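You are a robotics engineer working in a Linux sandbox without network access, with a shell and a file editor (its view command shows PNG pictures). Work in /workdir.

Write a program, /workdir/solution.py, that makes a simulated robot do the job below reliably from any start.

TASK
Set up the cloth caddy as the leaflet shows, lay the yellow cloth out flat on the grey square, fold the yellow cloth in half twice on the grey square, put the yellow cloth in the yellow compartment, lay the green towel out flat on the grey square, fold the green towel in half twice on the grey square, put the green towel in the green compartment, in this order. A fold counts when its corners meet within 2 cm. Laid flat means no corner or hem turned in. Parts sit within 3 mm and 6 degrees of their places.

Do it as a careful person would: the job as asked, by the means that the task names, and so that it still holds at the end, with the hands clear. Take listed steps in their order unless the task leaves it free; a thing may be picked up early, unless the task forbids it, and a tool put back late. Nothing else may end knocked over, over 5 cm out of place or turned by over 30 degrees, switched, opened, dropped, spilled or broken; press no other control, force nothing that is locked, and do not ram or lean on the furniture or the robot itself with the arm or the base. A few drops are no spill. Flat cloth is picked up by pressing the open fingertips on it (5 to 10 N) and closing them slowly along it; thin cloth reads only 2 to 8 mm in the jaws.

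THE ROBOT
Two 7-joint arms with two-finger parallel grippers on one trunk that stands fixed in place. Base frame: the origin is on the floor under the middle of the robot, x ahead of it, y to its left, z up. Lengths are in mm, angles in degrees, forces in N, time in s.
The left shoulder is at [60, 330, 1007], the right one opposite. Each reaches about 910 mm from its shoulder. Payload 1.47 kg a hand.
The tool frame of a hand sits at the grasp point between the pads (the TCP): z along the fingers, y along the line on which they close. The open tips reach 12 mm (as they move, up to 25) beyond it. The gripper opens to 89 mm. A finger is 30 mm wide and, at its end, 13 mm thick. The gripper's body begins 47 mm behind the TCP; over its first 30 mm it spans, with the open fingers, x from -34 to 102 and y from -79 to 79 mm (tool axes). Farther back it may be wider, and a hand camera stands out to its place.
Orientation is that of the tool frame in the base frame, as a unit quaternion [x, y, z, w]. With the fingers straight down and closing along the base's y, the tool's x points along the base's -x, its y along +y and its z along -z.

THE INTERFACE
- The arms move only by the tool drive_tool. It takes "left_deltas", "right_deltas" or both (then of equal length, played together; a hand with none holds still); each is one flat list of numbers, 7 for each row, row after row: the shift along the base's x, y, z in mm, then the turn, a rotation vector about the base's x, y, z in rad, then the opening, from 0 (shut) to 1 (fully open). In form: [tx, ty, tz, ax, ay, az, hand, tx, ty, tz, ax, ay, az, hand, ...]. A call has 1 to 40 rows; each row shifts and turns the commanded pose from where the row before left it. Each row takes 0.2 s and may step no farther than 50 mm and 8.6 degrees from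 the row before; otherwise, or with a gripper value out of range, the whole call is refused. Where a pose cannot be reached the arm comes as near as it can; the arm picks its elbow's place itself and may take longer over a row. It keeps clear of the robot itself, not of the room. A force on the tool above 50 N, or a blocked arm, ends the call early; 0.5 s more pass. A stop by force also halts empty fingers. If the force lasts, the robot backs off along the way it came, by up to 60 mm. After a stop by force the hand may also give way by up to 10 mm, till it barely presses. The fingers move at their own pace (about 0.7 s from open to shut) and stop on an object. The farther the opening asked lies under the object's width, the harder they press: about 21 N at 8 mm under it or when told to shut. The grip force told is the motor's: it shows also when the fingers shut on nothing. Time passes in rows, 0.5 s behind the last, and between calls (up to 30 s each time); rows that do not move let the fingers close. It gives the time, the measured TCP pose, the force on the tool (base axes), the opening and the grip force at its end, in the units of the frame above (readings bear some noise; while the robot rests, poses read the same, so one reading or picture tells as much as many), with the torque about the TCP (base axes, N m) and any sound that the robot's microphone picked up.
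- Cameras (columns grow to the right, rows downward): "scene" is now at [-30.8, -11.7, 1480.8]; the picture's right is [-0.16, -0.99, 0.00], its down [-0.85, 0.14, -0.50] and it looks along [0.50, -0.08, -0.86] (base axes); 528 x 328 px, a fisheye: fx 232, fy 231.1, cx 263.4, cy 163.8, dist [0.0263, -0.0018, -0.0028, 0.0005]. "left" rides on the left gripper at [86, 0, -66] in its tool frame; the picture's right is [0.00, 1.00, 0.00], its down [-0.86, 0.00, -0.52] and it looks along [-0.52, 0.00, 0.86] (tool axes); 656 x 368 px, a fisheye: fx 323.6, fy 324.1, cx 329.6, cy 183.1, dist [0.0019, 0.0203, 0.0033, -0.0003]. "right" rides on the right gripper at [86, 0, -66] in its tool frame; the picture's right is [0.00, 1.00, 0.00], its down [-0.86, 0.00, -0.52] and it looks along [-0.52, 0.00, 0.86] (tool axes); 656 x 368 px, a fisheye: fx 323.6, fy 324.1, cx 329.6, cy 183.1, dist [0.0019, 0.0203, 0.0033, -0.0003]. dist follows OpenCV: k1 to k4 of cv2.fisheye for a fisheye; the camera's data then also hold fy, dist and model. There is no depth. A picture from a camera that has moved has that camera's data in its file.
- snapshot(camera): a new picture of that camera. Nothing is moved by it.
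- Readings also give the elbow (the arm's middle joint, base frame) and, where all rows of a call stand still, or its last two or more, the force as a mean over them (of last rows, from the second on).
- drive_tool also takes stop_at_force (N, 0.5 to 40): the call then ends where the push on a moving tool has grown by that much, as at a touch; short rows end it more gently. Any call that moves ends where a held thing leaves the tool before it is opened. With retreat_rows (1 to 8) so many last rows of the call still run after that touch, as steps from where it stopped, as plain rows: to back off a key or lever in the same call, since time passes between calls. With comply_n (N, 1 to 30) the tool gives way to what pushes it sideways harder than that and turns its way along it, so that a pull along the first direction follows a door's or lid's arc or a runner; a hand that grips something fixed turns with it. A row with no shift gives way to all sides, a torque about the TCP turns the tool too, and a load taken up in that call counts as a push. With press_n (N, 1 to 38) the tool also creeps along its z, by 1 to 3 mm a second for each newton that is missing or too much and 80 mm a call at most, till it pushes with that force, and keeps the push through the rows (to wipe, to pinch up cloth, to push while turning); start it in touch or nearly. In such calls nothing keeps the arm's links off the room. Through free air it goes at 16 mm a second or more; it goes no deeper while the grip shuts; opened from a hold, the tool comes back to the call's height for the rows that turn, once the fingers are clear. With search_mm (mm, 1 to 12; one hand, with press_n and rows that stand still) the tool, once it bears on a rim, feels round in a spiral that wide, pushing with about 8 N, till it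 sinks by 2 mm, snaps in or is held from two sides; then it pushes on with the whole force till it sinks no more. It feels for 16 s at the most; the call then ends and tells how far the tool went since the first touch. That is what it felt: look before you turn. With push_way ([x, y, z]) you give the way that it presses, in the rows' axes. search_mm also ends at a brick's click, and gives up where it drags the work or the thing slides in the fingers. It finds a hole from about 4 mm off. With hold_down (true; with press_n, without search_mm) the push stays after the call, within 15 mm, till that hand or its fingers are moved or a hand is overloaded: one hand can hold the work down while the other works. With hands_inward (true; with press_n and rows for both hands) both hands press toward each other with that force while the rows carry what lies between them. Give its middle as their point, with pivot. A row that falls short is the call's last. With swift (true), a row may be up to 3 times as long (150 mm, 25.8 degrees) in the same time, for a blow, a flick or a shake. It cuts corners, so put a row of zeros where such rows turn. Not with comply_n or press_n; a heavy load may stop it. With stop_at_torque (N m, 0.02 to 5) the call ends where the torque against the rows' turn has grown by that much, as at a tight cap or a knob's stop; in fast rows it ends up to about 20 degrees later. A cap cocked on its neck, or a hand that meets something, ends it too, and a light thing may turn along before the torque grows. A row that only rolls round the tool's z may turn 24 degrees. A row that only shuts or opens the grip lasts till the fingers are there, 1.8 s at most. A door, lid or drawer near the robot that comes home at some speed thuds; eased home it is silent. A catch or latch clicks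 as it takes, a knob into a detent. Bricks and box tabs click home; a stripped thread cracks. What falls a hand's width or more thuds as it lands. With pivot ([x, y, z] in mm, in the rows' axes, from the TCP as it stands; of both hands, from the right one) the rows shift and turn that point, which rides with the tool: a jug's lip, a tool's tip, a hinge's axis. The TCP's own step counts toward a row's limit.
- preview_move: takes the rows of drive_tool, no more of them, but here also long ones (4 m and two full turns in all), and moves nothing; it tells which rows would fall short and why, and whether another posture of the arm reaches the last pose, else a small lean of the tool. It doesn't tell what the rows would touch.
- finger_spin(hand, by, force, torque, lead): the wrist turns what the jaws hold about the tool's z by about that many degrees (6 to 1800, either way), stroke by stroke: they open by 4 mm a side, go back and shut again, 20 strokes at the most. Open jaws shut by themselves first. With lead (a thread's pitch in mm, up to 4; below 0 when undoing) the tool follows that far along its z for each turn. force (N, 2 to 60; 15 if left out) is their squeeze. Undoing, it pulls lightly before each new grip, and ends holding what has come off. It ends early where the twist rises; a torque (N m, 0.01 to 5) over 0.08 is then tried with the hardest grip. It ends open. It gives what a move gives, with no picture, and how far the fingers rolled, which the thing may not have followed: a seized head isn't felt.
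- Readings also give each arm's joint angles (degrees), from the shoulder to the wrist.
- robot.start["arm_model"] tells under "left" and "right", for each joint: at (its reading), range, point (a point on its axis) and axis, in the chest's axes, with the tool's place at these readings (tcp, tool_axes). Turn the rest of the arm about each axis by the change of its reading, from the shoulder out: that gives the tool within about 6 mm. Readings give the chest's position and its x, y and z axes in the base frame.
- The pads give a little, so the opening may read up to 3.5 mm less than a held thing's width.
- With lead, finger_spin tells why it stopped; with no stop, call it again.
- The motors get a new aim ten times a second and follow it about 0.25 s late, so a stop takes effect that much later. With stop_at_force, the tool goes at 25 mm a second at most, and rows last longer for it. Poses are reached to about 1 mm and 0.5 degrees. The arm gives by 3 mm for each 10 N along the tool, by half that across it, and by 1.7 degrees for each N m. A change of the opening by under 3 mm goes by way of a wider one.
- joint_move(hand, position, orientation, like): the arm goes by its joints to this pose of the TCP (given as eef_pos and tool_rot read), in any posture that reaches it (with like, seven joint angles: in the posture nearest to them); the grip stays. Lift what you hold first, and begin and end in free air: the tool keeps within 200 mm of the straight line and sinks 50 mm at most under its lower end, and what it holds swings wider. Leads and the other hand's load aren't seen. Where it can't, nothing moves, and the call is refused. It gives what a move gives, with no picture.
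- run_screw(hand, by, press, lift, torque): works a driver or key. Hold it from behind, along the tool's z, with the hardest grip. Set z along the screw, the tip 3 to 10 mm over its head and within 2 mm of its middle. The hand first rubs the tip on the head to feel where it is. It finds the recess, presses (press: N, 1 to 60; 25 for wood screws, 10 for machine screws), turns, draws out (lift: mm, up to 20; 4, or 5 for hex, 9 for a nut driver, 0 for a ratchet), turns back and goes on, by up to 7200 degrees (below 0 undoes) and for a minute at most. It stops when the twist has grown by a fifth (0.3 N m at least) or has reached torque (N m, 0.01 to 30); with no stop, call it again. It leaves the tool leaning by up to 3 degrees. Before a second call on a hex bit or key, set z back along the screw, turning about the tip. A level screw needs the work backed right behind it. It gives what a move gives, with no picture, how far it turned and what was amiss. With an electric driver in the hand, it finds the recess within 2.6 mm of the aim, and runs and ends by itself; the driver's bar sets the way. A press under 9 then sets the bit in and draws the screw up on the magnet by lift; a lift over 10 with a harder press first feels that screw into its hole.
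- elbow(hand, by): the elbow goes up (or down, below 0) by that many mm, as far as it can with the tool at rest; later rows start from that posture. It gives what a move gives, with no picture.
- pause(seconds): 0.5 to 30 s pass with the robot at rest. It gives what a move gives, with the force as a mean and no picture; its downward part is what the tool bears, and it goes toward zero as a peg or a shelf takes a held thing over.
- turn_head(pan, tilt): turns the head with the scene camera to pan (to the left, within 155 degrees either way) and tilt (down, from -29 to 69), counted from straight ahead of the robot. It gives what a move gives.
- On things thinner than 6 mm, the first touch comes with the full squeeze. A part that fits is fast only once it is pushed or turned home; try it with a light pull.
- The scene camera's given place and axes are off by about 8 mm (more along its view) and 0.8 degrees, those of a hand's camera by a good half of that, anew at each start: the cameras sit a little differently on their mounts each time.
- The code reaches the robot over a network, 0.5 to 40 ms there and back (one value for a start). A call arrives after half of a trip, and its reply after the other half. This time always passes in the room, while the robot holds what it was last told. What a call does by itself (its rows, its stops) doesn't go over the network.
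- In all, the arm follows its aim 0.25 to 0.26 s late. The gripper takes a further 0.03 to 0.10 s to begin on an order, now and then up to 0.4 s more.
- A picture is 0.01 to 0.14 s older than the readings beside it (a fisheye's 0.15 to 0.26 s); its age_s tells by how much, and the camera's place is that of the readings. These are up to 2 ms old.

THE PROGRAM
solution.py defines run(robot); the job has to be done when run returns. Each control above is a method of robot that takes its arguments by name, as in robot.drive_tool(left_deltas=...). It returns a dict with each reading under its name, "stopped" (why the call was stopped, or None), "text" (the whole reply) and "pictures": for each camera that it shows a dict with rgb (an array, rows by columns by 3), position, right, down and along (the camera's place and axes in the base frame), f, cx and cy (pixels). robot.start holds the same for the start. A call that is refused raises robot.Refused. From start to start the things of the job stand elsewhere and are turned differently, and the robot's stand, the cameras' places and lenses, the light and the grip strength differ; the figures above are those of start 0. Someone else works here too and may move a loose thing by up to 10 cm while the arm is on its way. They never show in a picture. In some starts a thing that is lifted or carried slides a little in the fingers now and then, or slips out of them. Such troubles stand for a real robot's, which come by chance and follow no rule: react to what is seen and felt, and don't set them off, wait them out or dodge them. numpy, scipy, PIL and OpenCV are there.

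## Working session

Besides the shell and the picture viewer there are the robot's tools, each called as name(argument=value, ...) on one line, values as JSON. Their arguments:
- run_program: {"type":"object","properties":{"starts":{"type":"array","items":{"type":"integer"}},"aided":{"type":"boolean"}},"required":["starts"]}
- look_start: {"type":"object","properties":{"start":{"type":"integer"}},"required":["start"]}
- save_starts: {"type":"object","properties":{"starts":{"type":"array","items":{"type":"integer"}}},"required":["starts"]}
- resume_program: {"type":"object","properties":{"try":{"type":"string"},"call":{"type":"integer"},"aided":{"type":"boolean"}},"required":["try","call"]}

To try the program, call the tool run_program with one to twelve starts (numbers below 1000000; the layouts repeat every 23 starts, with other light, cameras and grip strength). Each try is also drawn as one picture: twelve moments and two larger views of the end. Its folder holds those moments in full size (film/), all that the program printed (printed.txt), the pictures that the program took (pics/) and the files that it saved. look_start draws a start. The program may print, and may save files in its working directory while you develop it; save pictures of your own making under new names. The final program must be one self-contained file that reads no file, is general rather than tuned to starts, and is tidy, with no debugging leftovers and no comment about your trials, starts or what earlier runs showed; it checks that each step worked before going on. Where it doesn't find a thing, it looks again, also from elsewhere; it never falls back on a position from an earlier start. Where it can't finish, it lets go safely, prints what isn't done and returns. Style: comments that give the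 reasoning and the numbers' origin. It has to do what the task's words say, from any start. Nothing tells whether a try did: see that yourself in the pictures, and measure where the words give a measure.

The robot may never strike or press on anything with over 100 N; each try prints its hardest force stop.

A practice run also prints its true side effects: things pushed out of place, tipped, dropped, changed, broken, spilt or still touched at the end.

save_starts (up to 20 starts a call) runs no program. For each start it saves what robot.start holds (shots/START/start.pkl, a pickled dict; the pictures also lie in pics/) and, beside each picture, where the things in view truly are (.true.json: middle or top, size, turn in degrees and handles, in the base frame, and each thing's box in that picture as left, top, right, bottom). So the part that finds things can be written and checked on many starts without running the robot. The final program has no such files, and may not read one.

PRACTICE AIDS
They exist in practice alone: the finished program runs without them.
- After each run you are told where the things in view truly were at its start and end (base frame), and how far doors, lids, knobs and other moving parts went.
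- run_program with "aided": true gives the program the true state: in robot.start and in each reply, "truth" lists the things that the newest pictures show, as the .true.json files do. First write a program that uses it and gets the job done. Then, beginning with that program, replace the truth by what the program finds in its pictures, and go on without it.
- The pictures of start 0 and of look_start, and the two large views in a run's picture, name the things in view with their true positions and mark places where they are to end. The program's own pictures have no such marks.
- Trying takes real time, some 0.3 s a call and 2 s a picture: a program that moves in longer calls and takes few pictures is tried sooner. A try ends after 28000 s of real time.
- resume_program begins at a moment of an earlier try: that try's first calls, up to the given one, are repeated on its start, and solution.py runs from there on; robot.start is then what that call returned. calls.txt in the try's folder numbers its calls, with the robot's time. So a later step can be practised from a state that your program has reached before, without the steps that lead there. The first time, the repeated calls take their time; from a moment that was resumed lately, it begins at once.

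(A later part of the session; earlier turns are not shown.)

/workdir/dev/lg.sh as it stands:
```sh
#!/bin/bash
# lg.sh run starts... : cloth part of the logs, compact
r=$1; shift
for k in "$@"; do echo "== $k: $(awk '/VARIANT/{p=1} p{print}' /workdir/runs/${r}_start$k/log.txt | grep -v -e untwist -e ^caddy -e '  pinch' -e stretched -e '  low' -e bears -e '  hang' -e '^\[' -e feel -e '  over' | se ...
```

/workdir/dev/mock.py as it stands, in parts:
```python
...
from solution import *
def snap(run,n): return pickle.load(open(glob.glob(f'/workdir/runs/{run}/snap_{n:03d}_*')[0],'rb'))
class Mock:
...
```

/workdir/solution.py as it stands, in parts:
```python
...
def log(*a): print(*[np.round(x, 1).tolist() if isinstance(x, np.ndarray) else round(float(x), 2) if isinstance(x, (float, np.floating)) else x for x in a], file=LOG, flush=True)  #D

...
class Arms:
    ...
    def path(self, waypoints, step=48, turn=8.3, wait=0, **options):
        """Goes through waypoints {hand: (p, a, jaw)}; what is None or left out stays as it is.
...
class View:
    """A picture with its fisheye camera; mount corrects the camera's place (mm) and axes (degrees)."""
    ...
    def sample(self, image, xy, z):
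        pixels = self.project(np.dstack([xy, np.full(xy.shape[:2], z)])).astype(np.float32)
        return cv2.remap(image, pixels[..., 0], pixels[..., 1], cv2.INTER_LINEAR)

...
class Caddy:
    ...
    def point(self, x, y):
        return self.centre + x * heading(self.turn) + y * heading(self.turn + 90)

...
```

```bash
cd /workdir; cat src/p5_fold.py; cat dev/mk.sh; cat src/m_caddy.py; nproc
```

```text
    # -- folding

    def neat(self, shape, layers):
        """Whether it is folded to so many layers with its corners together, and lies as it was laid.

        Corners that are 20 apart either show as a seam or make the outline 10 too large, as one
        half grows by what the other loses.
        """
        _, length, width, turn = oblong(shape.outline)
        excess = vec(length - CLOTH * 2 / layers, width - CLOTH / 2) - 2 * self.thick
        # The top layer's hem may show, but at the loose corners only within the 2 cm allowed.
        loose = shape.quad[(shape.quad - shape.centre) @ heading(SLANT + 45 * (layers == 4)) > 40]
        at_corner = norm(shape.seams[:, None] - loose).min(1, initial=np.inf) < 50
        seams = (shape.depths > np.where(at_corner, 19, 42)).sum()
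        log('  neat', layers, excess, shape.cover * CLOTH ** 2 / (length * width), seams)  #D
        return (np.all((excess > -16) & (excess < 10)) and shape.cover * CLOTH ** 2 > 0.9 * length * width
                and seams < 30 and abs(wrap(turn - SLANT - 90, 360 / layers)) < 25)

    def fold_once(self, shape):
        """Both hands lift the cloth by the ends of the crease and lay it down as it hangs, hem on hem.

        It is laid at a slant, so that the right hand reaches both ends of the strip.
        """
        arms, quad, half = self.arms, shape.quad, CLOTH / 2
        along = unit(quad[0] + quad[3] - quad[1] - quad[2])
        places = {hand: shape.edge(quad.mean(0), SIDE[hand] * along) - 18 * SIDE[hand] * along for hand in BOTH}
        a = attitude(bearing(along))
        arms.path([{hand: self.hover(places[hand], a, self.jaw) for hand in BOTH}], wait=1)
        if not (self.unmoved(shape) and self.pinch({hand: (places[hand], a) for hand in BOTH}, self.jaw)):
            return False

        def both(middle, z, width, turn=0, lean=0):
            return {hand: (at(middle + SIDE[hand] * heading(90 + turn) * width / 2, z), attitude(90 + turn, lean, turn))
                    for hand in BOTH}

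        middle, width = (places[L] + places[R]) / 2, norm(places[L] - places[R])
        if not arms.path([both(middle, half + 48, width - 3)], step=30):
            return False
        width = self.pulled_taut(both(middle, half + 48, width + 20)) - 4
        # A little nearer than the square's middle, for reach, and to the left, to keep the hand off the caddy.
        self.place = self.square + (-17, 14)
        # Should it have to be opened again, then not by the crease.
        self.shunned, self.doubled = -4 * heading(SLANT), True

        def before_end(by, z):
            return both(self.place + (by + 12 - CLOTH / 4) * heading(SLANT), z, width, SLANT, 35)

        if not (arms.path([before_end(half + 72, half + 42)], step=35, wait=3) and arms.holds(L) and arms.holds(R)):
            return False
        log('  hang', arms.opening(L), arms.opening(R))  #D
        # Swiftly, so that both hems trail and land together, and neither turns under.
        swing = ((half + 52, half + 22), (half - 15, half - 28), (70, 65), (35, 45), (12, 39), (0, 38))
        if not arms.path([before_end(*point) for point in swing], step=140, turn=20, swift=True, wait=1):
            return False
        # Drawn back half open, the upper fingers stroke the gathered ridge down flat.
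        arms.grip(BOTH, 27)
        return arms.path([before_end(-38, 42), before_end(-52, 110)], step=20)

    def scoop(self, shape, edge, way, step, jaw, push, least):
        """The right hand takes all layers by the edge that faces the bearing way; they read more than least.

        The inner finger holds them down while the outer one, on the table, pushes the edge up against it.
        """
        arms, inward = self.arms, at(-heading(way), 0)
        yaw, hinge = easy_yaw(R, edge, way + 90, 180), np.cross(inward, UP)

        def pose(width, up):
            # Tilted by the step so that both fingers bear; their middles are 13 farther apart than their pads.
            inner = at(edge, step + up) + (jaw - 4) * inward
            level = tips_at(inner - width / 2 * inward, attitude(yaw))
            return {R: (*swung(level, inner, hinge, np.degrees(step / (max(width, 26) + 13))), width)}

        def sunk():
            return arms.p[R][2] - pose(jaw, 0)[R][0][2]

        arms.path([{**pose(jaw, 80), L: PARK[L]}], wait=1)
        if not self.unmoved(shape):
            return False
        arms.path([pose(jaw, step + 12)])
        arms.path([pose(jaw, -12)], stop_at_force=3)
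        for _ in range(4):
            # The torque tells how the push is shared: -1 if all is on the outer finger, +1 on the inner one.
            arms.press(R, push, 3)
            force = np.array(arms.last['right_ft_force'])
            torque = 1000 * np.array(arms.last['right_wrist_torque']) + np.cross(TIP * UP, force)
            share = torque @ hinge / max(force[2], 3) / (jaw / 2 + 6)
            log('   bears', step, 'off', share)  #D
            if abs(share) < 0.5:
                break
            lower = sunk()
            step += 1.3 * np.clip(share, -1, 1)
            arms.path([pose(jaw, lower + 1)], press_n=push, push_way=[0, 0, -1])
        closing = [pose(width, sunk()) for width in np.linspace(jaw, 4 * self.thick, 7 + 2 * (push > 20))[1:]]
        arms.path(closing + [{R: (None, None, 0)}], wait=1, press_n=push, push_way=[0, 0, -1])
        o = arms.opening(R); self.shot('scoop')  #D
        arms.lift_off([R], 6, push)
        log('  scoop', jaw, 'open', o, arms.opening(R))  #D
        # Less means that the lower layers were missed, and much more that the edge has rolled into a wad.
        if least < arms.opening(R) < 5 * self.thick:
            return True
        arms.path([pose(width, 5) for width in (26, 36, jaw)] + [pose(jaw, 60)])
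        return False

    def shot(self, tag, hand=R):  #D
        cv2.imwrite(f'peek{self.arms.shots:03d}{tag}.png', self.arms.view(hand).rgb[..., ::-1])  #D

    def fold_again(self, shape, step, jaw, push):
        """Carries the strip's far end over to its near end, on an arc about the crease."""
        arms, lean = self.arms, 45
        (start, back), (goal, way) = shape.side(SLANT - 90), shape.side(SLANT + 90)
        if not self.scoop(shape, start, back, step, jaw, push, 1.12 * self.thick):
            return False
        # Aimed two thicknesses beyond, which the outer layer loses on its way round the inner one.
        first = start - (jaw - 4) * heading(back)
        last = goal - (jaw - 4 - 2 * self.thick) * heading(way) + 2 * heading(SLANT)
        yaw, (cos, sin) = easy_yaw(R, start, back + 90, 180), heading(lean)
        low = 4 + 2 * self.thick + 14 * sin

        def pose(angle):
            part, up = (1 - heading(angle)[0]) / 2, 0.38 * norm(last - first) * heading(angle)[1]
            a = attitude(yaw + part * wrap(way - back - 180), lean * min(1, angle / 135), way + 180)
            return {R: tips_at(at(first + part * (last - first), low + up), a)}

        self.place = goal - CLOTH / 4 * heading(way)
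        if not (arms.path([pose(angle) for angle in range(15, 181, 15)], step=20, wait=2) and arms.holds(R)):
            return False
        log('  over', arms.opening(R)); self.shot('over')  #D
        # Only the upper finger opens, and strokes the end down flat as the hand draws back.
        out, p, held = at(heading(way), 0), arms.p[R], arms.opening(R)
        widths = np.linspace(held, 12 + 3.5 * self.thick + held / 3, 4)[1:]
        arms.path([{R: (p + (width - held) / 2 * (sin * UP - cos * out), None, width)} for width in widths], wait=3)
        self.shot('open')  #D
        p = arms.p[R]
        arms.path([{R: (p + 50 * out + 8 * UP,)}, {R: (p + 70 * out + 30 * UP,)}, {R: (p + 90 * out + 80 * UP, None, 70)}], step=12)
        return True

    def smooth(self, shape):
        """A top layer that has stayed short of the pack's loose end is drawn out. A light touch leaves the others."""
        arms, (edge, way) = self.arms, shape.side(SLANT + 90)
        short = (edge - shape.seams) @ heading(way)
        hem = (shape.depths > 18) & (short < 45)
        if hem.sum() < 20:
            return False
        short = np.median(short[hem])
        p = shape.edge(shape.seams[hem].mean(0), heading(way)) - (short + 22) * heading(way)
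        a = attitude(easy_yaw(R, p, way + 90, 180))
        log('  smooth', hem.sum(), short, p)  #D
        arms.path([{R: self.hover(p, a, 0), L: PARK[L]}, {R: tips_at(at(p, 4 * self.thick + 12), a)}])
        arms.move(R, *tips_at(at(p, 0), a), step=3, stop_at_force=2)
        arms.press(R, 3, 3)
        arms.move(R, arms.p[R] + (short - 4) * at(heading(way), 0), step=4, press_n=3, push_way=[0, 0, -1])
        arms.lift_off([R], 60, 3)
        return True

    # -- carrying the folded pack

    def take_pack(self, shape, step, jaw, push):
        """Lifts the pack by its first crease, till it hangs. Returns the length that hangs, or None.

        Hung this way round, the second crease keeps the layers from sliding on one another.
        """
        arms, (edge, way) = self.arms, shape.side(SLANT - 180)
        if not self.scoop(shape, edge, way, step, jaw, push, 2.85 * self.thick):
            return None
        length, a = CLOTH / 2 - 12 - jaw / 2, attitude(way + 270, 12, way + 180)
        peel = ((20, 55), (60, length + 30), (60, length + 80))
        lifted = arms.path([{R: tips_at(at(edge - (jaw - 4 + by) * heading(way), z), a)} for by, z in peel], step=20)
        return length if lifted and arms.holds(R) else None

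    def draw_in(self, length):
        """Draws the hanging pack over the wall into its compartment: never pushed, it can't buckle."""
        arms, centre, way = self.arms, self.caddy.compartment(self.colour), self.caddy.turn + 90

        def pose(by, z):
            return {R: tips_at(at(centre + by * heading(way), z), attitude(way + 90, 12, way))}

        over = [pose(150, length + 25), pose(INNER - 0.35 * length, WALL + 0.6 * length)]
        down = [pose(INNER - 0.8 * length, WALL + 0.1 * length), pose(CLOTH / 4 - length, FLOOR + 3 * self.thick + 8)]
        if not (arms.path([pose(150, length + 80)], step=30, wait=2) and arms.holds(R)):
            return False
        self.shot('hang'); self.shot('hangscene', 'scene')  #D
        if not (arms.path(over, step=20) and arms.path(down, step=5, stop_at_force=6)):
            return False
        log('  laid', arms.opening(R)); self.shot('laid')  #D
        # Squeezed layers swell to more than twice their reading, and must not stay wedged between the fingers.
        arms.path([{R: (None, None, width)} for width in (26, 38, 46)], wait=2)
        arms.rise([R], 90, step=15)
        return True

    def stowed(self):
        """Seen from above, all of the cloth has to be within the rim, with no fold across its middle."""
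        centre = self.caddy.compartment(self.colour)
        view, grid = self.arms.look(R, centre, 280), Grid(centre, 140)
        cv2.imwrite(f'peek{self.arms.shots:03d}stowed.png', view.rgb[..., ::-1])  #D
        off = np.abs((grid.points - centre) @ np.c_[heading(self.caddy.turn), heading(self.caddy.turn + 90)]).max(-1)
        blobs = grid.blobs(view.plan(view.colourness(self.colour), grid, WALL) > 0.5, 5000)
        reach = max((off[blob].max() for blob in blobs if off[blob].min() < 20), default=np.inf)
        seams = (brightness_steps(view, grid, FLOOR + 3 * self.thick)[off < 32] > SEAM).sum()
        log('  stowed', reach, seams)  #D
        return reach < INNER - 3 and seams < 30

    def stow(self, shape, *scoop):
        self.caddy = find_caddy(self.arms, self.caddy)
        length = self.take_pack(shape, *scoop)
        if length is None:
            return False
        if self.draw_in(length) and self.stowed():
            return True
        if self.arms.last["time"] > self.cap - 150: raise Failed("capped in stow")  #D
        self.fetch_back()
        return False

    def fetch_back(self):
        """Takes what did not land well out of the compartment again, and lays it on the square."""
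        arms = self.arms
        arms.rise([R], 60)
        if not arms.holds(R):
            self.caddy = find_caddy(arms, self.caddy)
            p = self.caddy.compartment(self.colour)
            self.pinch({R: (p, attitude(180 + self.caddy.turn))}, self.jaw, WALL)
        if arms.holds(R):
            arms.move(R, at(arms.p[R], 330), attitude(180, 20, azimuth(R, arms.p[R])), step=25)
            self.gripped = {}
            self.trail(R)
        self.let_go([R])

    def peek(self, shape, tag):  #D
        arms = self.arms; w = 285; a = attitude(w, 18, w); c = shape.outline[np.argmax(shape.outline @ heading(95))]  #D
        arms.path([{L: (at(c - 85 * heading(w), 180) - rotation(a).apply(CAMERA), a, FULL_OPENING), R: PARK[R]}, {L: (at(c - 85 * heading(w), 100) - rotation(a).apply(CAMERA), a)}], wait=3)  #D
        self.shot(tag, L); arms.rise([L], 100)  #D

    # -- the whole way

    def put_away(self):
        """Each look decides the next step: on if the last one worked, again if it left the cloth as it was, else anew."""
        layers, shape, misses = 1, None, 0
        for _ in range(24):
            if self.arms.last["time"] > self.cap + 30: break  #D
            if layers == 1:
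                worked = self.fold_once(self.lay_flat(shape))
            else:
                # A scoop that missed has pushed the lowest layer back, so the next one reaches farther in.
                step, jaw, push = SCOOP[self.colour][layers]
                worked = (self.fold_again if layers == 2 else self.stow)(shape, step, jaw + (0, 6, -3, 10)[misses], push)
            log('STEP', self.colour, layers, worked, self.arms.last['time'])  #D
            if worked and layers == 4:
                return
            if worked:
                layers, misses = 2 * layers, 0
            else:
                self.put_down()
                misses += 1
            self.tag = {1: '', 2: 'fold1', 4: 'fold2'}[layers]  #D
            shape = self.look(layers)
            for _ in range(2):
                if layers == 4 and worked and not self.neat(shape, 4) and self.smooth(shape):
                    self.tag = 'smooth'  #D
                    shape = self.look(4)
            if layers == 4 and worked: self.peek(shape, 'corner')  #D
            # A corner's very tip may lie over the edge; a pack, once folded there, may be taken from anywhere.
            placed = self.on_square(shape, 10) or layers == 4 and not worked
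            if layers == 1 or not (self.neat(shape, layers) and placed and misses < layers):
                if layers == 4:
                    # A pack falls open when it is lifted by the top one of its four loose corners.
                    self.shunned = -4 * heading(SLANT + 45)
                layers, misses = 1, 0
        raise Failed(f'the {self.colour} cloth could not be folded and put away')


# ---------------------------------------------------------------- the job

def let_go_safely(arms, square):
    """Lowers whatever a hand still holds onto the square, till it touches, and opens the hand."""
    for hand in BOTH:
        if square is not None and arms.holds(hand):
            p = square + (-60, 70 * SIDE[hand])
            arms.path([{OTHER[hand]: (None, None, FULL_OPENING)}, {OTHER[hand]: PARK[OTHER[hand]]}])
            arms.path([{hand: (at(arms.p[hand], max(arms.p[hand][2], 150)),)}, {hand: (at(p, 150),)}], step=25)
            arms.move(hand, at(p, 32), stop_at_force=3)
            arms.grip([hand], 60)
    arms.rise(BOTH, 80)


def run(robot):
    arms, square = Arms(robot), None
    to_do = ['the divider', 'the yellow peg', 'the green peg', 'the yellow cloth', 'the green towel']
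    try:
        square = survey(arms)
        # The leaflet's order: the divider, then each peg into the socket at the compartment of its colour.
        caddy = set_divider(arms, find_caddy(arms), square)
        to_do.pop(0)
        log('DIVIDER done', arms.last['time'])  #D
        for colour in END:
            caddy = set_peg(arms, colour, caddy, square)
            to_do.pop(0)
            log('PEG done', colour, arms.last['time'])  #D
        for colour in END:
            cloth = Cloth(arms, colour, square, caddy)
            cloth.cap = 1150; log('VARIANT')  #D
            cloth.put_away()
            caddy = cloth.caddy
            to_do.pop(0)
    except (Failed, robot.Refused) as trouble:
        print(f'Stopped: {trouble}. Not done: {", ".join(to_do)}.')
        log('FAILED', trouble)  #D
        let_go_safely(arms, square)
    arms.path([{hand: (*PARK[hand], FULL_OPENING) for hand in BOTH}])
    log('END', arms.last['time']); arms.view('scene'); log([(n, t.get('centre'), t.get('tilt'), t.get('yaw')) for n, t in arms.truth.items() if 'peg' in n or n in ('divider', 'cloth caddy')])  #D
    if not to_do:
        print('The caddy is set up, and both cloths lie folded in their compartments.')
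#!/bin/bash
cat "$@" > /workdir/solution.py
python3 -m pyflakes /workdir/solution.py 2>/dev/null || python3 -c "import ast;ast.parse(open('/workdir/solution.py').read())"


def run(robot):
    arms = Arms(robot)
    try:
        square = survey(arms); log('square', square, 't', arms.last['time'])
        caddy = find_caddy(arms)
        caddy = set_divider(arms, caddy); log('DIVIDER done', arms.last['time'])
        for colour in END:
            caddy = set_peg(arms, colour, caddy, square); log('PEG done', colour, arms.last['time'])
    except Failed as e:
        log('FAILED', e); print('FAILED', e)
    arms.look(R, caddy.point(0, -110), 300, 90)
    log([(n, t.get('centre'), t.get('tilt'), t.get('yaw'), t.get('foot_top_z')) for n, t in arms.truth.items() if 'peg' in n or n in ('divider', 'cloth caddy')])
2
```

```bash
cd /workdir; sed -n 272,370p src/p4_cloth.py; cut -c1-200 runs/028_start17/log.txt; sed -n 1,30p runs/033_start141/log.txt | cut -c1-200
```

```text
            lean = lean_to_reach(hand, p, out)      # only along the ridge, or one finger would not touch
            for flip in (0, 180):
                wound = wrap(inward + angle + flip - azimuth(hand, p) - 180)
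                now, later = abs(wound), abs(wound + twist)
                cost = abs(angle - ridge) / 15 + lean / 5 + max(now, later) / 200 + max(0, now - 150) / 3 + max(0, later - 150) / 8
                choices.append((cost, p, attitude(azimuth(hand, p) + 180 + np.clip(wound, -168, 168), min(lean, 32), out)))
        return min(choices, key=lambda choice: choice[0])[1:]

    def hover(self, p, a, jaw):
        return (*tips_at(at(p, 90), a), jaw)

    def seen_again(self, hand, corner, within):
        """The corner as the hand's camera now shows it, since it may have moved; None if it is gone."""
        view, grid = self.arms.view(hand), Grid(corner.tip, within + 40)
        mask = self.shown(view, grid, 2)
        if mask.sum() < 500:
            return None
        same = [c for c in corners_of(outline_of(mask, grid), 22) if norm(c.tip - corner.tip) < within and c.inward @ corner.inward > 0.6]
        if same and corner.angle:
            return min(same, key=lambda c: norm(c.tip - corner.tip) + 4 * c.doubt)
        return corner if mask[norm(grid.points - corner.tip - 32 * corner.inward) < 5].any() else None

    def take_corner(self, hand, corner, within=45, **wishes):
        """Looks at the corner once more and pinches it, with a wider opening after a miss.

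        Of corners that lie on one another, a light pinch gathers only the top one.
        """
        for jaw, force in [(self.jaw - 4, 2.5)] * self.doubled + [(self.jaw + more, 7) for more in (0, 5, 10)]:
            self.arms.move(hand, *self.hover(*self.corner_pose(hand, corner, jaw, **wishes), jaw), wait=1)
            corner = self.seen_again(hand, corner, within)
            if corner is None:
                break
            pose = self.corner_pose(hand, corner, jaw, **wishes)
            # The other hand may have dragged this corner after it.
            if self.arms.holds(OTHER[hand]) and clearance({**self.arms.p, hand: pose[0]}) < HAND_WIDTH - 8:
                log('  crowded', clearance({**self.arms.p, hand: pose[0]}))  #D
                break
            if self.pinch({hand: pose}, jaw, force=force):
                self.gripped[hand] = bearing(corner.inward) - self.arms.a[hand][0]
                return True
        return False

    def held(self, hand):
        """The corner that a hand holds, moved and turned along with it."""
        inward = heading(self.arms.a[hand][0] + self.gripped.get(hand, 90))
        return Corner(self.arms.p[hand][:2] - 32 * inward, inward, 0, 0)

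    def let_go(self, hands):
        self.arms.grip(hands, 40)
        self.arms.path([{hand: (at(self.arms.p[hand], max(self.arms.p[hand][2], 150)),) for hand in hands}])

    def unpinch(self, shifts, jaw):
        """The pinch run backwards, which smooths the ridge out again, while each hand moves by its shift."""
        arms = self.arms
        rows = {hand: [[0] * 7] * 5 + [[*shift / 4, 0, 0, 0, 0, width / FULL_OPENING]
                                       for width in np.linspace(max(arms.opening(hand) + 6, 14), jaw, 4)]
                for hand, shift in shifts.items()}
        arms.jaw.update(dict.fromkeys(shifts, jaw))
        arms.rows(rows, press_n=4, push_way=[0, 0, -1])
        arms.lift_off(shifts, 110, 4)

    def trail(self, hand, end=180):
        """Lifts the cloth clear and lays it down in a trail across the square, which brings out corners.

        True if the hand still holds it. The corner's middle line is turned along the trail, so that it fans out.
        """
        arms, sign = self.arms, np.sign(end)
        yaw = arms.a[hand][0] - 90 * sign - bearing(self.held(hand).inward)
        yaw = 180 - SIDE[hand] * 35 + np.clip(wrap(yaw - 180 + SIDE[hand] * 35), -125, 125)

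        def pose(y, z, lean, way):
            # The fingers lean away from their shoulder, for reach.
            return {hand: (at(self.square + (-45, sign * y), z), attitude(yaw, lean, -SIDE[hand] * way))}

        first = at(0.7 * arms.p[hand][:2] + 0.3 * (self.square - (45, 0)), 300)
        arms.path([{hand: (first, attitude((arms.a[hand][0] + yaw) / 2, 20, azimuth(hand, first)))},
                   pose(-60, 390, 30, 70), pose(-135, 385, 40, 70)])
        self.place = self.square + (-45, 30 * sign)
        if not arms.holds(hand):
            return False
        arms.path([pose(-80, 320, 40, 70), pose(10, 215, 30, 80), pose(115, 80, 30, 80), pose(abs(end), 45, 25, 90)], step=45)
        return arms.holds(hand)

    def unhook(self):
        """A cloth that is not where it was let go may hang on a finger's pad. If so, the other hand pulls it off."""
        arms = self.arms
        arms.grip(BOTH, 0)
        hand = next((hand for hand in BOTH if arms.holds(hand)), None)
        log('  unhook', hand, arms.opening(L), arms.opening(R))  #D
        if hand is None:
            return False
        other, spot, self.gripped = OTHER[hand], self.square - (45, 60 * SIDE[hand]), {hand: 90 * SIDE[hand]}
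        arms.path([{other: PARK[other]}])
        if self.trail(hand, 115 * SIDE[hand]):
            arms.move(other, *camera_over(spot, 410), FULL_OPENING, wait=3)
            grid = Grid(spot, 110, 3)
            clear = np.abs(grid.points[..., 1] - arms.p[hand][1]) > HAND_WIDTH + 10
            depth = ndi.distance_transform_edt(self.shown(arms.view(other), grid, 10)) * clear
            p = grid.points.reshape(-1, 2)[depth.argmax()]
   feel [547.5, -15.0, 0.0] 0.0 [-2.4, -1.0, 3.2]
level 740.0
mounts [604.49, 45.09, -0.06, 175.02, 1.04, -4.4, -0.08, -1.01, 0.19, 0.32, -1.07, -1.92, -11.26, 0.48, 0.29, -0.18] 0.22 786
caddy [619.337, -250.114, -0.066, 1.005] 0.13 144
divider [769.3, -444.7] 182.26 18.7 156.58
divider [774.6, -439.5] 177.13 5.25 156.54
divider [774.9, -438.8] 177.33 4.39 156.51
  grip 4.1 [-0.9, 0.0, 0.3] [-0.02, 0.02, 0.0] [-0.5, 0.2, -0.3]
caddy [619.525, -249.974, -0.046, 1.005] 0.13 137
  dip 0 True [-0.7, -0.3, -6.5] [0.5, -0.6, -0.5] [-0.02, 0.0, 0.02]
  level 0 False [-0.5, -0.5, -7.1] [270.2, 0.5, 29.4] [1.7, -0.2, 0.2] [-0.04, -0.02, -0.05]
  level 0.6 False [-0.9, 1.1, -4.5] [270.8, -0.5, 29.2] [0.0, -0.3, 0.9] [0.1, -0.01, 0.03]
  level -0.6 False [0.7, 0.6, -6.3] [269.4, -0.0, 29.0] [0.2, 1.3, 0.8] [0.03, 0.02, 0.04]
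  level 1.2 False [-1.5, 0.1, -5.2] [271.0, -0.3, 29.4] [0.3, 0.8, 1.7] [0.18, -0.02, 0.01]
  level -1.2 False [0.9, -2.9, -0.4] [269.0, 0.7, 33.5] [0.0, 2.4, 0.4] [0.05, -0.01, 0.0]
caddy [619.176, -249.973, -0.074, 1.005] 0.1 140
  dip 0 False [-0.5, 0.5, -3.6] [0.7, 0.0, -0.4] [-0.01, -0.08, 0.1]
  dip 1.5 True [0.2, 0.1, -7.4] [0.2, 0.7, -0.5] [-0.03, 0.0, -0.01]
  level 0 False [-0.1, -3.7, 0.6] [269.6, -0.1, 35.0] [0.3, 1.2, 0.4] [0.06, 0.05, -0.02]
  level 0.6 False [-0.9, -2.6, -1.6] [270.3, -0.2, 32.7] [-0.4, 3.0, 0.4] [0.06, 0.05, -0.01]
  level -0.6 False [0.3, -2.8, -2.9] [269.6, 0.4, 31.6] [0.0, 2.3, 0.7] [0.04, 0.04, -0.03]
  level 1.2 False [-1.4, -1.7, -4.9] [271.1, -0.4, 29.1] [-0.5, 0.6, 1.0] [0.21, 0.04, -0.03]
  level -1.2 False [1.5, -0.6, -4.2] [268.7, 0.5, 28.8] [0.1, 0.0, 1.4] [0.17, 0.0, 0.01]
caddy [619.681, -251.681, 0.124, 1.006] 0.08 137
  dip 0 True [-0.4, 0.6, -7.7] [2.7, -0.6, -0.2] [-0.08, -0.15, 0.17]
  level 0 False [-0.4, -2.8, -1.2] [270.0, 0.2, 33.5] [2.8, 1.0, 0.3] [-0.02, -0.13, 0.15]
  level 0.6 False [-1.7, -1.4, -2.9] [271.0, -0.4, 31.8] [1.0, 2.7, 1.0] [-0.01, -0.01, 0.05]
  level -0.6 False [0.6, 0.1, -6.0] [269.4, 0.1, 29.2] [0.8, 3.3, -0.6] [0.09, -0.05, 0.1]
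  level 1.2 False [-1.5, -1.6, -3.3] [271.3, -0.8, 31.1] [0.2, 2.7, 1.2] [0.01, 0.02, -0.04]
  level -1.2 False [2.2, -0.6, -4.6] [268.7, 0.6, 29.1] [0.1, 1.1, 1.4] [0.2, -0.01, -0.02]
caddy [619.127, -252.415, 0.034, 1.006] 0.1 112
   feel [619.1, -202.4, 54.0] 45.2 [0.3, 0.0, -0.6]
   feel [619.2, -302.4, 54.0] 47.5 [-0.6, 0.3, 0.2]
FAILED the divider was not found standing in its rest
END 213.2
[('divider', [587.0, -238.0, 768.0], 84, 118.0), ('yellow marker peg', [654.0, -471.0, 761.0], 0, -24.0), ('green marker peg', [445.0, -446.0, 761.0], 0, -18.0), ('cloth caddy', [620.0, -266.0, 762.0]
   feel [550.0, -112.5, 0.0] -0.1 [-0.3, -0.2, 6.0]
level 739.9
mounts [605.05, -54.57, 0.04, 175.03, 3.26, 1.94, 1.53, -0.34, 0.04, 0.19, 1.55, 0.54, -3.71, 0.12, 0.29, 0.33] 0.25 803
fewest 156
caddy [619.626, -349.56, -0.023, 1.003] 0.09 144
divider [735.6, -572.0] 179.29 12.83 155.83
divider [738.3, -568.9] 177.53 5.04 155.75
  grip 3.8 [0.4, 0.2, -0.5] [-0.02, 0.01, 0.02] [-0.7, -2.3, -0.2]
caddy [619.869, -349.595, 0.02, 1.003] 0.12 139
  dip 0 False [1.4, 2.1, -0.5] [0.0, 0.9, -0.8] [0.05, -0.03, -0.03]
  dip 1.5 False [1.3, -0.2, -0.5] [-0.8, 0.0, 0.5] [-0.1, 0.01, 0.01]
  dip -1.5 False [-0.8, 0.7, -0.3] [0.9, 0.0, 0.6] [-0.07, 0.03, -0.02]
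  dip 3 False [0.3, -0.3, 0.2] [-0.1, -0.9, -0.9] [-0.06, 0.02, 0.0]
  dip -3 False [-1.4, 0.0, -0.5] [-1.1, 0.7, 0.4] [-0.03, 0.01, 0.01]
  levelled [1.1, 0.1, -0.5] [-1.7, -1.4, 11.9] [-0.11, 0.07, -0.03]
caddy [619.907, -349.222, 0.006, 1.003] 0.12 137
  dip 0 True [-0.0, 0.3, -8.0] [0.0, 0.8, -0.1] [0.0, -0.02, -0.02]
  level 0 True [0.2, 1.8, -15.1] [270.0, -0.0, 29.0] [-0.5, 1.1, 0.2] [-0.02, 0.0, -0.09]
  down [-0.0, 0.5, -0.4] [0.0, -0.4, -0.1] [0.12, -0.04, -0.02]
caddy [619.845, -349.805, 0.042, 1.003] 0.12 137
   feel [619.8, -299.8, 54.0] 53.9 [-3.5, -0.2, 9.9]
   feel [619.9, -399.8, 54.0] 53.8 [-3.6, 0.3, 9.8]
DIVIDER done 160.9
peg yellow 0.26 [510.4, -582.6, 42.0] [-0.0, -0.0, -1.0] [0.26, 1.07, 2.18, 1.05, 2.22]
peg yellow 0.25 [509.8, -582.6, 42.0] [-0.0, -0.0, -1.0] [0.25, 1.54, 1.52, 1.55, 1.52]
  grip 22.0 [0.0, 0.0, 0.8] [-0.9, 1.8, -0.7]
  plumb [-1.4, -1.1, -3.9] [-0.1, -1.3, 0.5]
   STOP 104 stopped in row 4 (right hand): it sank and bears again, or is held from two sides; the commanded pose is now the measured one
  searched [-1.3, -1.1, -16.7] [-0.7, -0.5, 0.7] 21.5
caddy [618.677, -349.539, -0.228, 1.003] 0.1 138
```

```bash
cd /workdir; dev/lg.sh 033 136 137 138 140 141 142 145 146 147 | cut -c1-170 | head -150
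```

```text
== 136: VARIANT 027:0.32 029_d:0.4 032_s:0.74 
== 137: VARIANT 027:0.35 029_d:0.5 032_s:0.72 
== 138: VARIANT 028:0.29 031_d:0.47 partner 033_p 3.4 268.81 unhook None 0.0 0.0 038_s:0.4 
== 140: VARIANT 029:0.4 032_d:0.37 035_s:0.8 
== 141: VARIANT 032:0.4 034_d:0.49 037_s:0.96 
== 142: VARIANT 027:0.36 029_d:0.55 032_s:0.98 FLAT u 0 <1True@308> 034fold1:0.5 neat 2 [-3.3, -3.8] 0.98 0 u 0 sc 7.2 <2True@333> 039fold2:0.26 neat 4 [-1.3, -2.4] 0.98 
== 145: VARIANT 029:0.36 031_d:0.44 034_s:0.67 
== 146: VARIANT 030:0.39 033_d:0.47 036_s:0.77 
== 147: VARIANT 027:0.36 029_d:0.53 032_s:0.98 FLAT u 0 <1True@316> 034fold1:0.5 neat 2 [-1.2, -4.4] 0.98 0 u 0 sc 7.6 <2True@345> 039fold2:0.26 neat 4 [0.0, -2.8] 0.97 0
```

```bash
cd /workdir; cat dev/mock.py; cat > dev/c1.py <<'EOF'
import sys,pickle,glob,numpy as np,cv2,os
os.chdir('/tmp'); sys.path.insert(0,'/workdir')
from solution import *
def snap(run,k):
    d=pickle.load(open(glob.glob(f'/workdir/runs/{run}/snap_{k:03d}_*.pkl')[0],'rb'))
    return View(d['pic'],d['level'],d['mount'])
import re
for run in sorted(os.listdir('/workdir/runs')):
    if run[:3] not in ('033','031'): continue
    lines=open(f'/workdir/runs/{run}/log.txt').read().split('\n')
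    if not any('DIVIDER done' in l for l in lines): continue
    n=11+1
    c=None
    for l in lines:
        if l.startswith('caddy') : n+=1; c=eval(l[6:l.index(']')+1])
        if l.startswith('divider'): n+=1
        if 'DIVIDER done' in l: break
    v=snap(run,n); cad=Caddy(np.array(c[:2]),c[2])
    def col(xs,ys,z):
        pts=np.array([[cad.point(x,y) for x,y in zip(xs,ys)]])
        return np.median(v.sample(v.rgb,pts,z)[0],0)
    ys=np.linspace(-30,60,30)
    best=max((col([x]*30,ys,54) for x in np.arange(-3,3.1,.5)),key=sum)
    rim=max((col(np.linspace(20,150,30),[y]*30,45) for y in np.arange(88,97,.5)),key=sum)
    print(run,n,'div',best,'strip',col([10]*30,ys,4),'square',col(np.linspace(-100,100,30),[175]*30,0),'rim',rim,'table',col([215]*30,ys-100,0))
EOF
python3 dev/c1.py
```

```text
import sys,glob,pickle,os,copy,numpy as np
sys.path.insert(0,'/workdir'); os.makedirs('/tmp/mock',exist_ok=True); os.chdir('/tmp/mock')
from solution import *
def snap(run,n): return pickle.load(open(glob.glob(f'/workdir/runs/{run}/snap_{n:03d}_*')[0],'rb'))
class Mock:
    class Refused(Exception): pass
    def __init__(s,sn,verbose=False): s.sn=sn; s.start=s.state=dict(sn['last']); s.v=verbose
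    def snapshot(s,camera): return dict(s.state,pictures={camera:s.sn['pic']})
    def turn_head(s,**k): return s.state
    def pause(s,**k): return s.state
    def joint_move(s,**k): return s.state
    def drive_tool(s,**k):
        st=s.state=dict(s.state,stopped=None)
        for h in BOTH:
            if h+'_deltas' not in k: continue
            rows=np.reshape(k[h+'_deltas'],(-1,7)); m=3 if k.get('swift') else 1
            assert len(rows)<=40 and norm(rows[:,:3]).max()<=50*m and np.degrees(norm(rows[:,3:6]).max())<=8.6*m and 0<=rows[:,6].min() and rows[:,6].max()<=1,rows
            p=np.array(st[h+'_eef_pos'],float); r=Rot.from_quat(st[h+'_tool_rot'])
            for row in rows: p=p+row[:3]; r=Rot.from_rotvec(row[3:6])*r
            if 'stop_at_force' in k or 'press_n' in k: p[2]=max(p[2],s.sn['level']+24)
            st[h+'_eef_pos']=p.tolist(); st[h+'_tool_rot']=r.as_quat().tolist(); st[h+'_opening']=max(rows[-1,6]*89,4); st[h+'_ft_force']=[0,0,k.get('press_n',0)]
            st['time']+=0.2*len(rows)+0.5
            if s.v: print(h,len(rows),(p-[0,0,s.sn['level']]).round(0),'tips',(p-[0,0,s.sn['level']]+TIP*r.apply(UP)).round(0),attitude_of(r,200).round(0),round(rows[-1,6]*89),{a:b for a,b in k.items() if 'deltas' not in a},'wrist',round(radius(h,p-WRIST*r.apply(UP))))
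        return st
def setup(run,n,colour,layers,sq,verbose=True):
    sn=snap(run,n); arms=Arms(Mock(sn,verbose)); arms.level=sn['level']; arms.mount={h:sn['mount'] for h in (L,R,'scene')}
    for h in BOTH: arms.sync(h)
    c=Cloth(arms,colour,vec(*sq),Caddy(vec(620,sq[1]-295),0)); v=View(sn['pic'],sn['level'],sn['mount']); z=c.thick*(layers-.5); g=Grid(v.eye[:2]+(25,0),270)
    return c,Shape(v,g,ndi.binary_fill_holes(c.patches(v,g,z)[0]),z)
031_start112 17 div [228.  214.  195.5] strip [86.5 81.  78. ] square [0. 0. 0.] rim [177.  168.5 161. ] table [171.  165.  156.5]
031_start113 17 div [213.  204.  195.5] strip [85.  83.  85.5] square [0. 0. 0.] rim [170.  167.5 169.5] table [151.  151.5 151.5]
031_start114 18 div [196.5 199.  200. ] strip [72.  76.  81.5] square [161.  165.5 174. ] rim [155. 161. 169.] table [139.5 148.  155.5]
031_start115 17 div [192.5 183.5 181. ] strip [75.5 73.5 78. ] square [0. 0. 0.] rim [149.  145.5 151.5] table [146.  145.5 151.5]
031_start116 18 div [185.  182.  181.5] strip [79. 80. 83.] square [0. 0. 0.] rim [156.  156.5 161.5] table [163.5 166.5 172. ]
031_start117 17 div [231.5 222.  214. ] strip [89.  86.  89.5] square [0. 0. 0.] rim [183.  180.5 182.5] table [151.5 151.  153. ]
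031_start118 17 div [216. 197. 178.] strip [88. 80. 78.] square [0. 0. 0.] rim [172.5 161.  154. ] table [153.5 145.5 138. ]
031_start119 17 div [186.  180.  173.5] strip [72. 71. 73.] square [152. 148. 148.] rim [142. 140. 140.] table [122.5 124.  125. ]
031_start120 18 div [178. 162. 152.] strip [70.  64.  63.5] square [131.  119.5 117. ] rim [123. 114. 112.] table [135.  127.  123.5]
031_start121 18 div [208.5 205.  199. ] strip [82.5 82.  86. ] square [167. 166. 168.] rim [165.  166.5 169. ] table [154.5 158.  161. ]
031_start122 17 div [220.  216.  205.5] strip [89. 88. 90.] square [184.  182.  179.5] rim [173.  173.  172.5] table [160.5 163.5 162.5]
031_start123 17 div [163.  161.  158.5] strip [63.5 64.  68. ] square [142. 141. 145.] rim [127.5 129.  132. ] table [125. 127. 132.]
033_start136 17 div [196.  183.5 176. ] strip [77. 74. 75.] square [169.  160.5 159. ] rim [161.  155.  154.5] table [146.  143.  142.5]
033_start137 17 div [216.5 211.5 208. ] strip [79.5 79.  82. ] square [0. 0. 0.] rim [178.  176.  181.5] table [143.5 146.  149.5]
033_start138 17 div [186.  175.  160.5] strip [76. 72. 70.] square [163.5 156.  148. ] rim [146.5 142.  136.5] table [136.5 133.5 126.5]
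033_start140 17 div [201.5 193.5 184. ] strip [75. 74. 74.] square [163.5 159.5 158. ] rim [155. 152. 152.] table [132.  132.  131.5]
033_start141 18 div [198.5 190.5 184.5] strip [76. 75. 77.] square [173. 169. 169.] rim [166.5 164.  165.5] table [142.5 142.  144. ]
033_start142 17 div [195. 182. 176.] strip [75. 71. 74.] square [147.5 139.  140. ] rim [142. 136. 138.] table [137.  134.  134.5]
033_start144 17 div [195.5 193.5 191.5] strip [74.5 76.  80. ] square [156. 157. 162.] rim [139. 141. 146.] table [147.5 151.  157. ]
033_start145 17 div [189. 185. 176.] strip [71. 72. 72.] square [0. 0. 0.] rim [145.  145.5 145.5] table [131.5 134.  134. ]
033_start146 17 div [179. 174. 167.] strip [68. 68. 70.] square [0. 0. 0.] rim [144.5 144.  146. ] table [117. 119. 120.]
033_start147 17 div [178. 170. 160.] strip [67.5 66.  66. ] square [25.5 24.5 24. ] rim [139.5 136.  135. ] table [132.5 131.  129. ]
```

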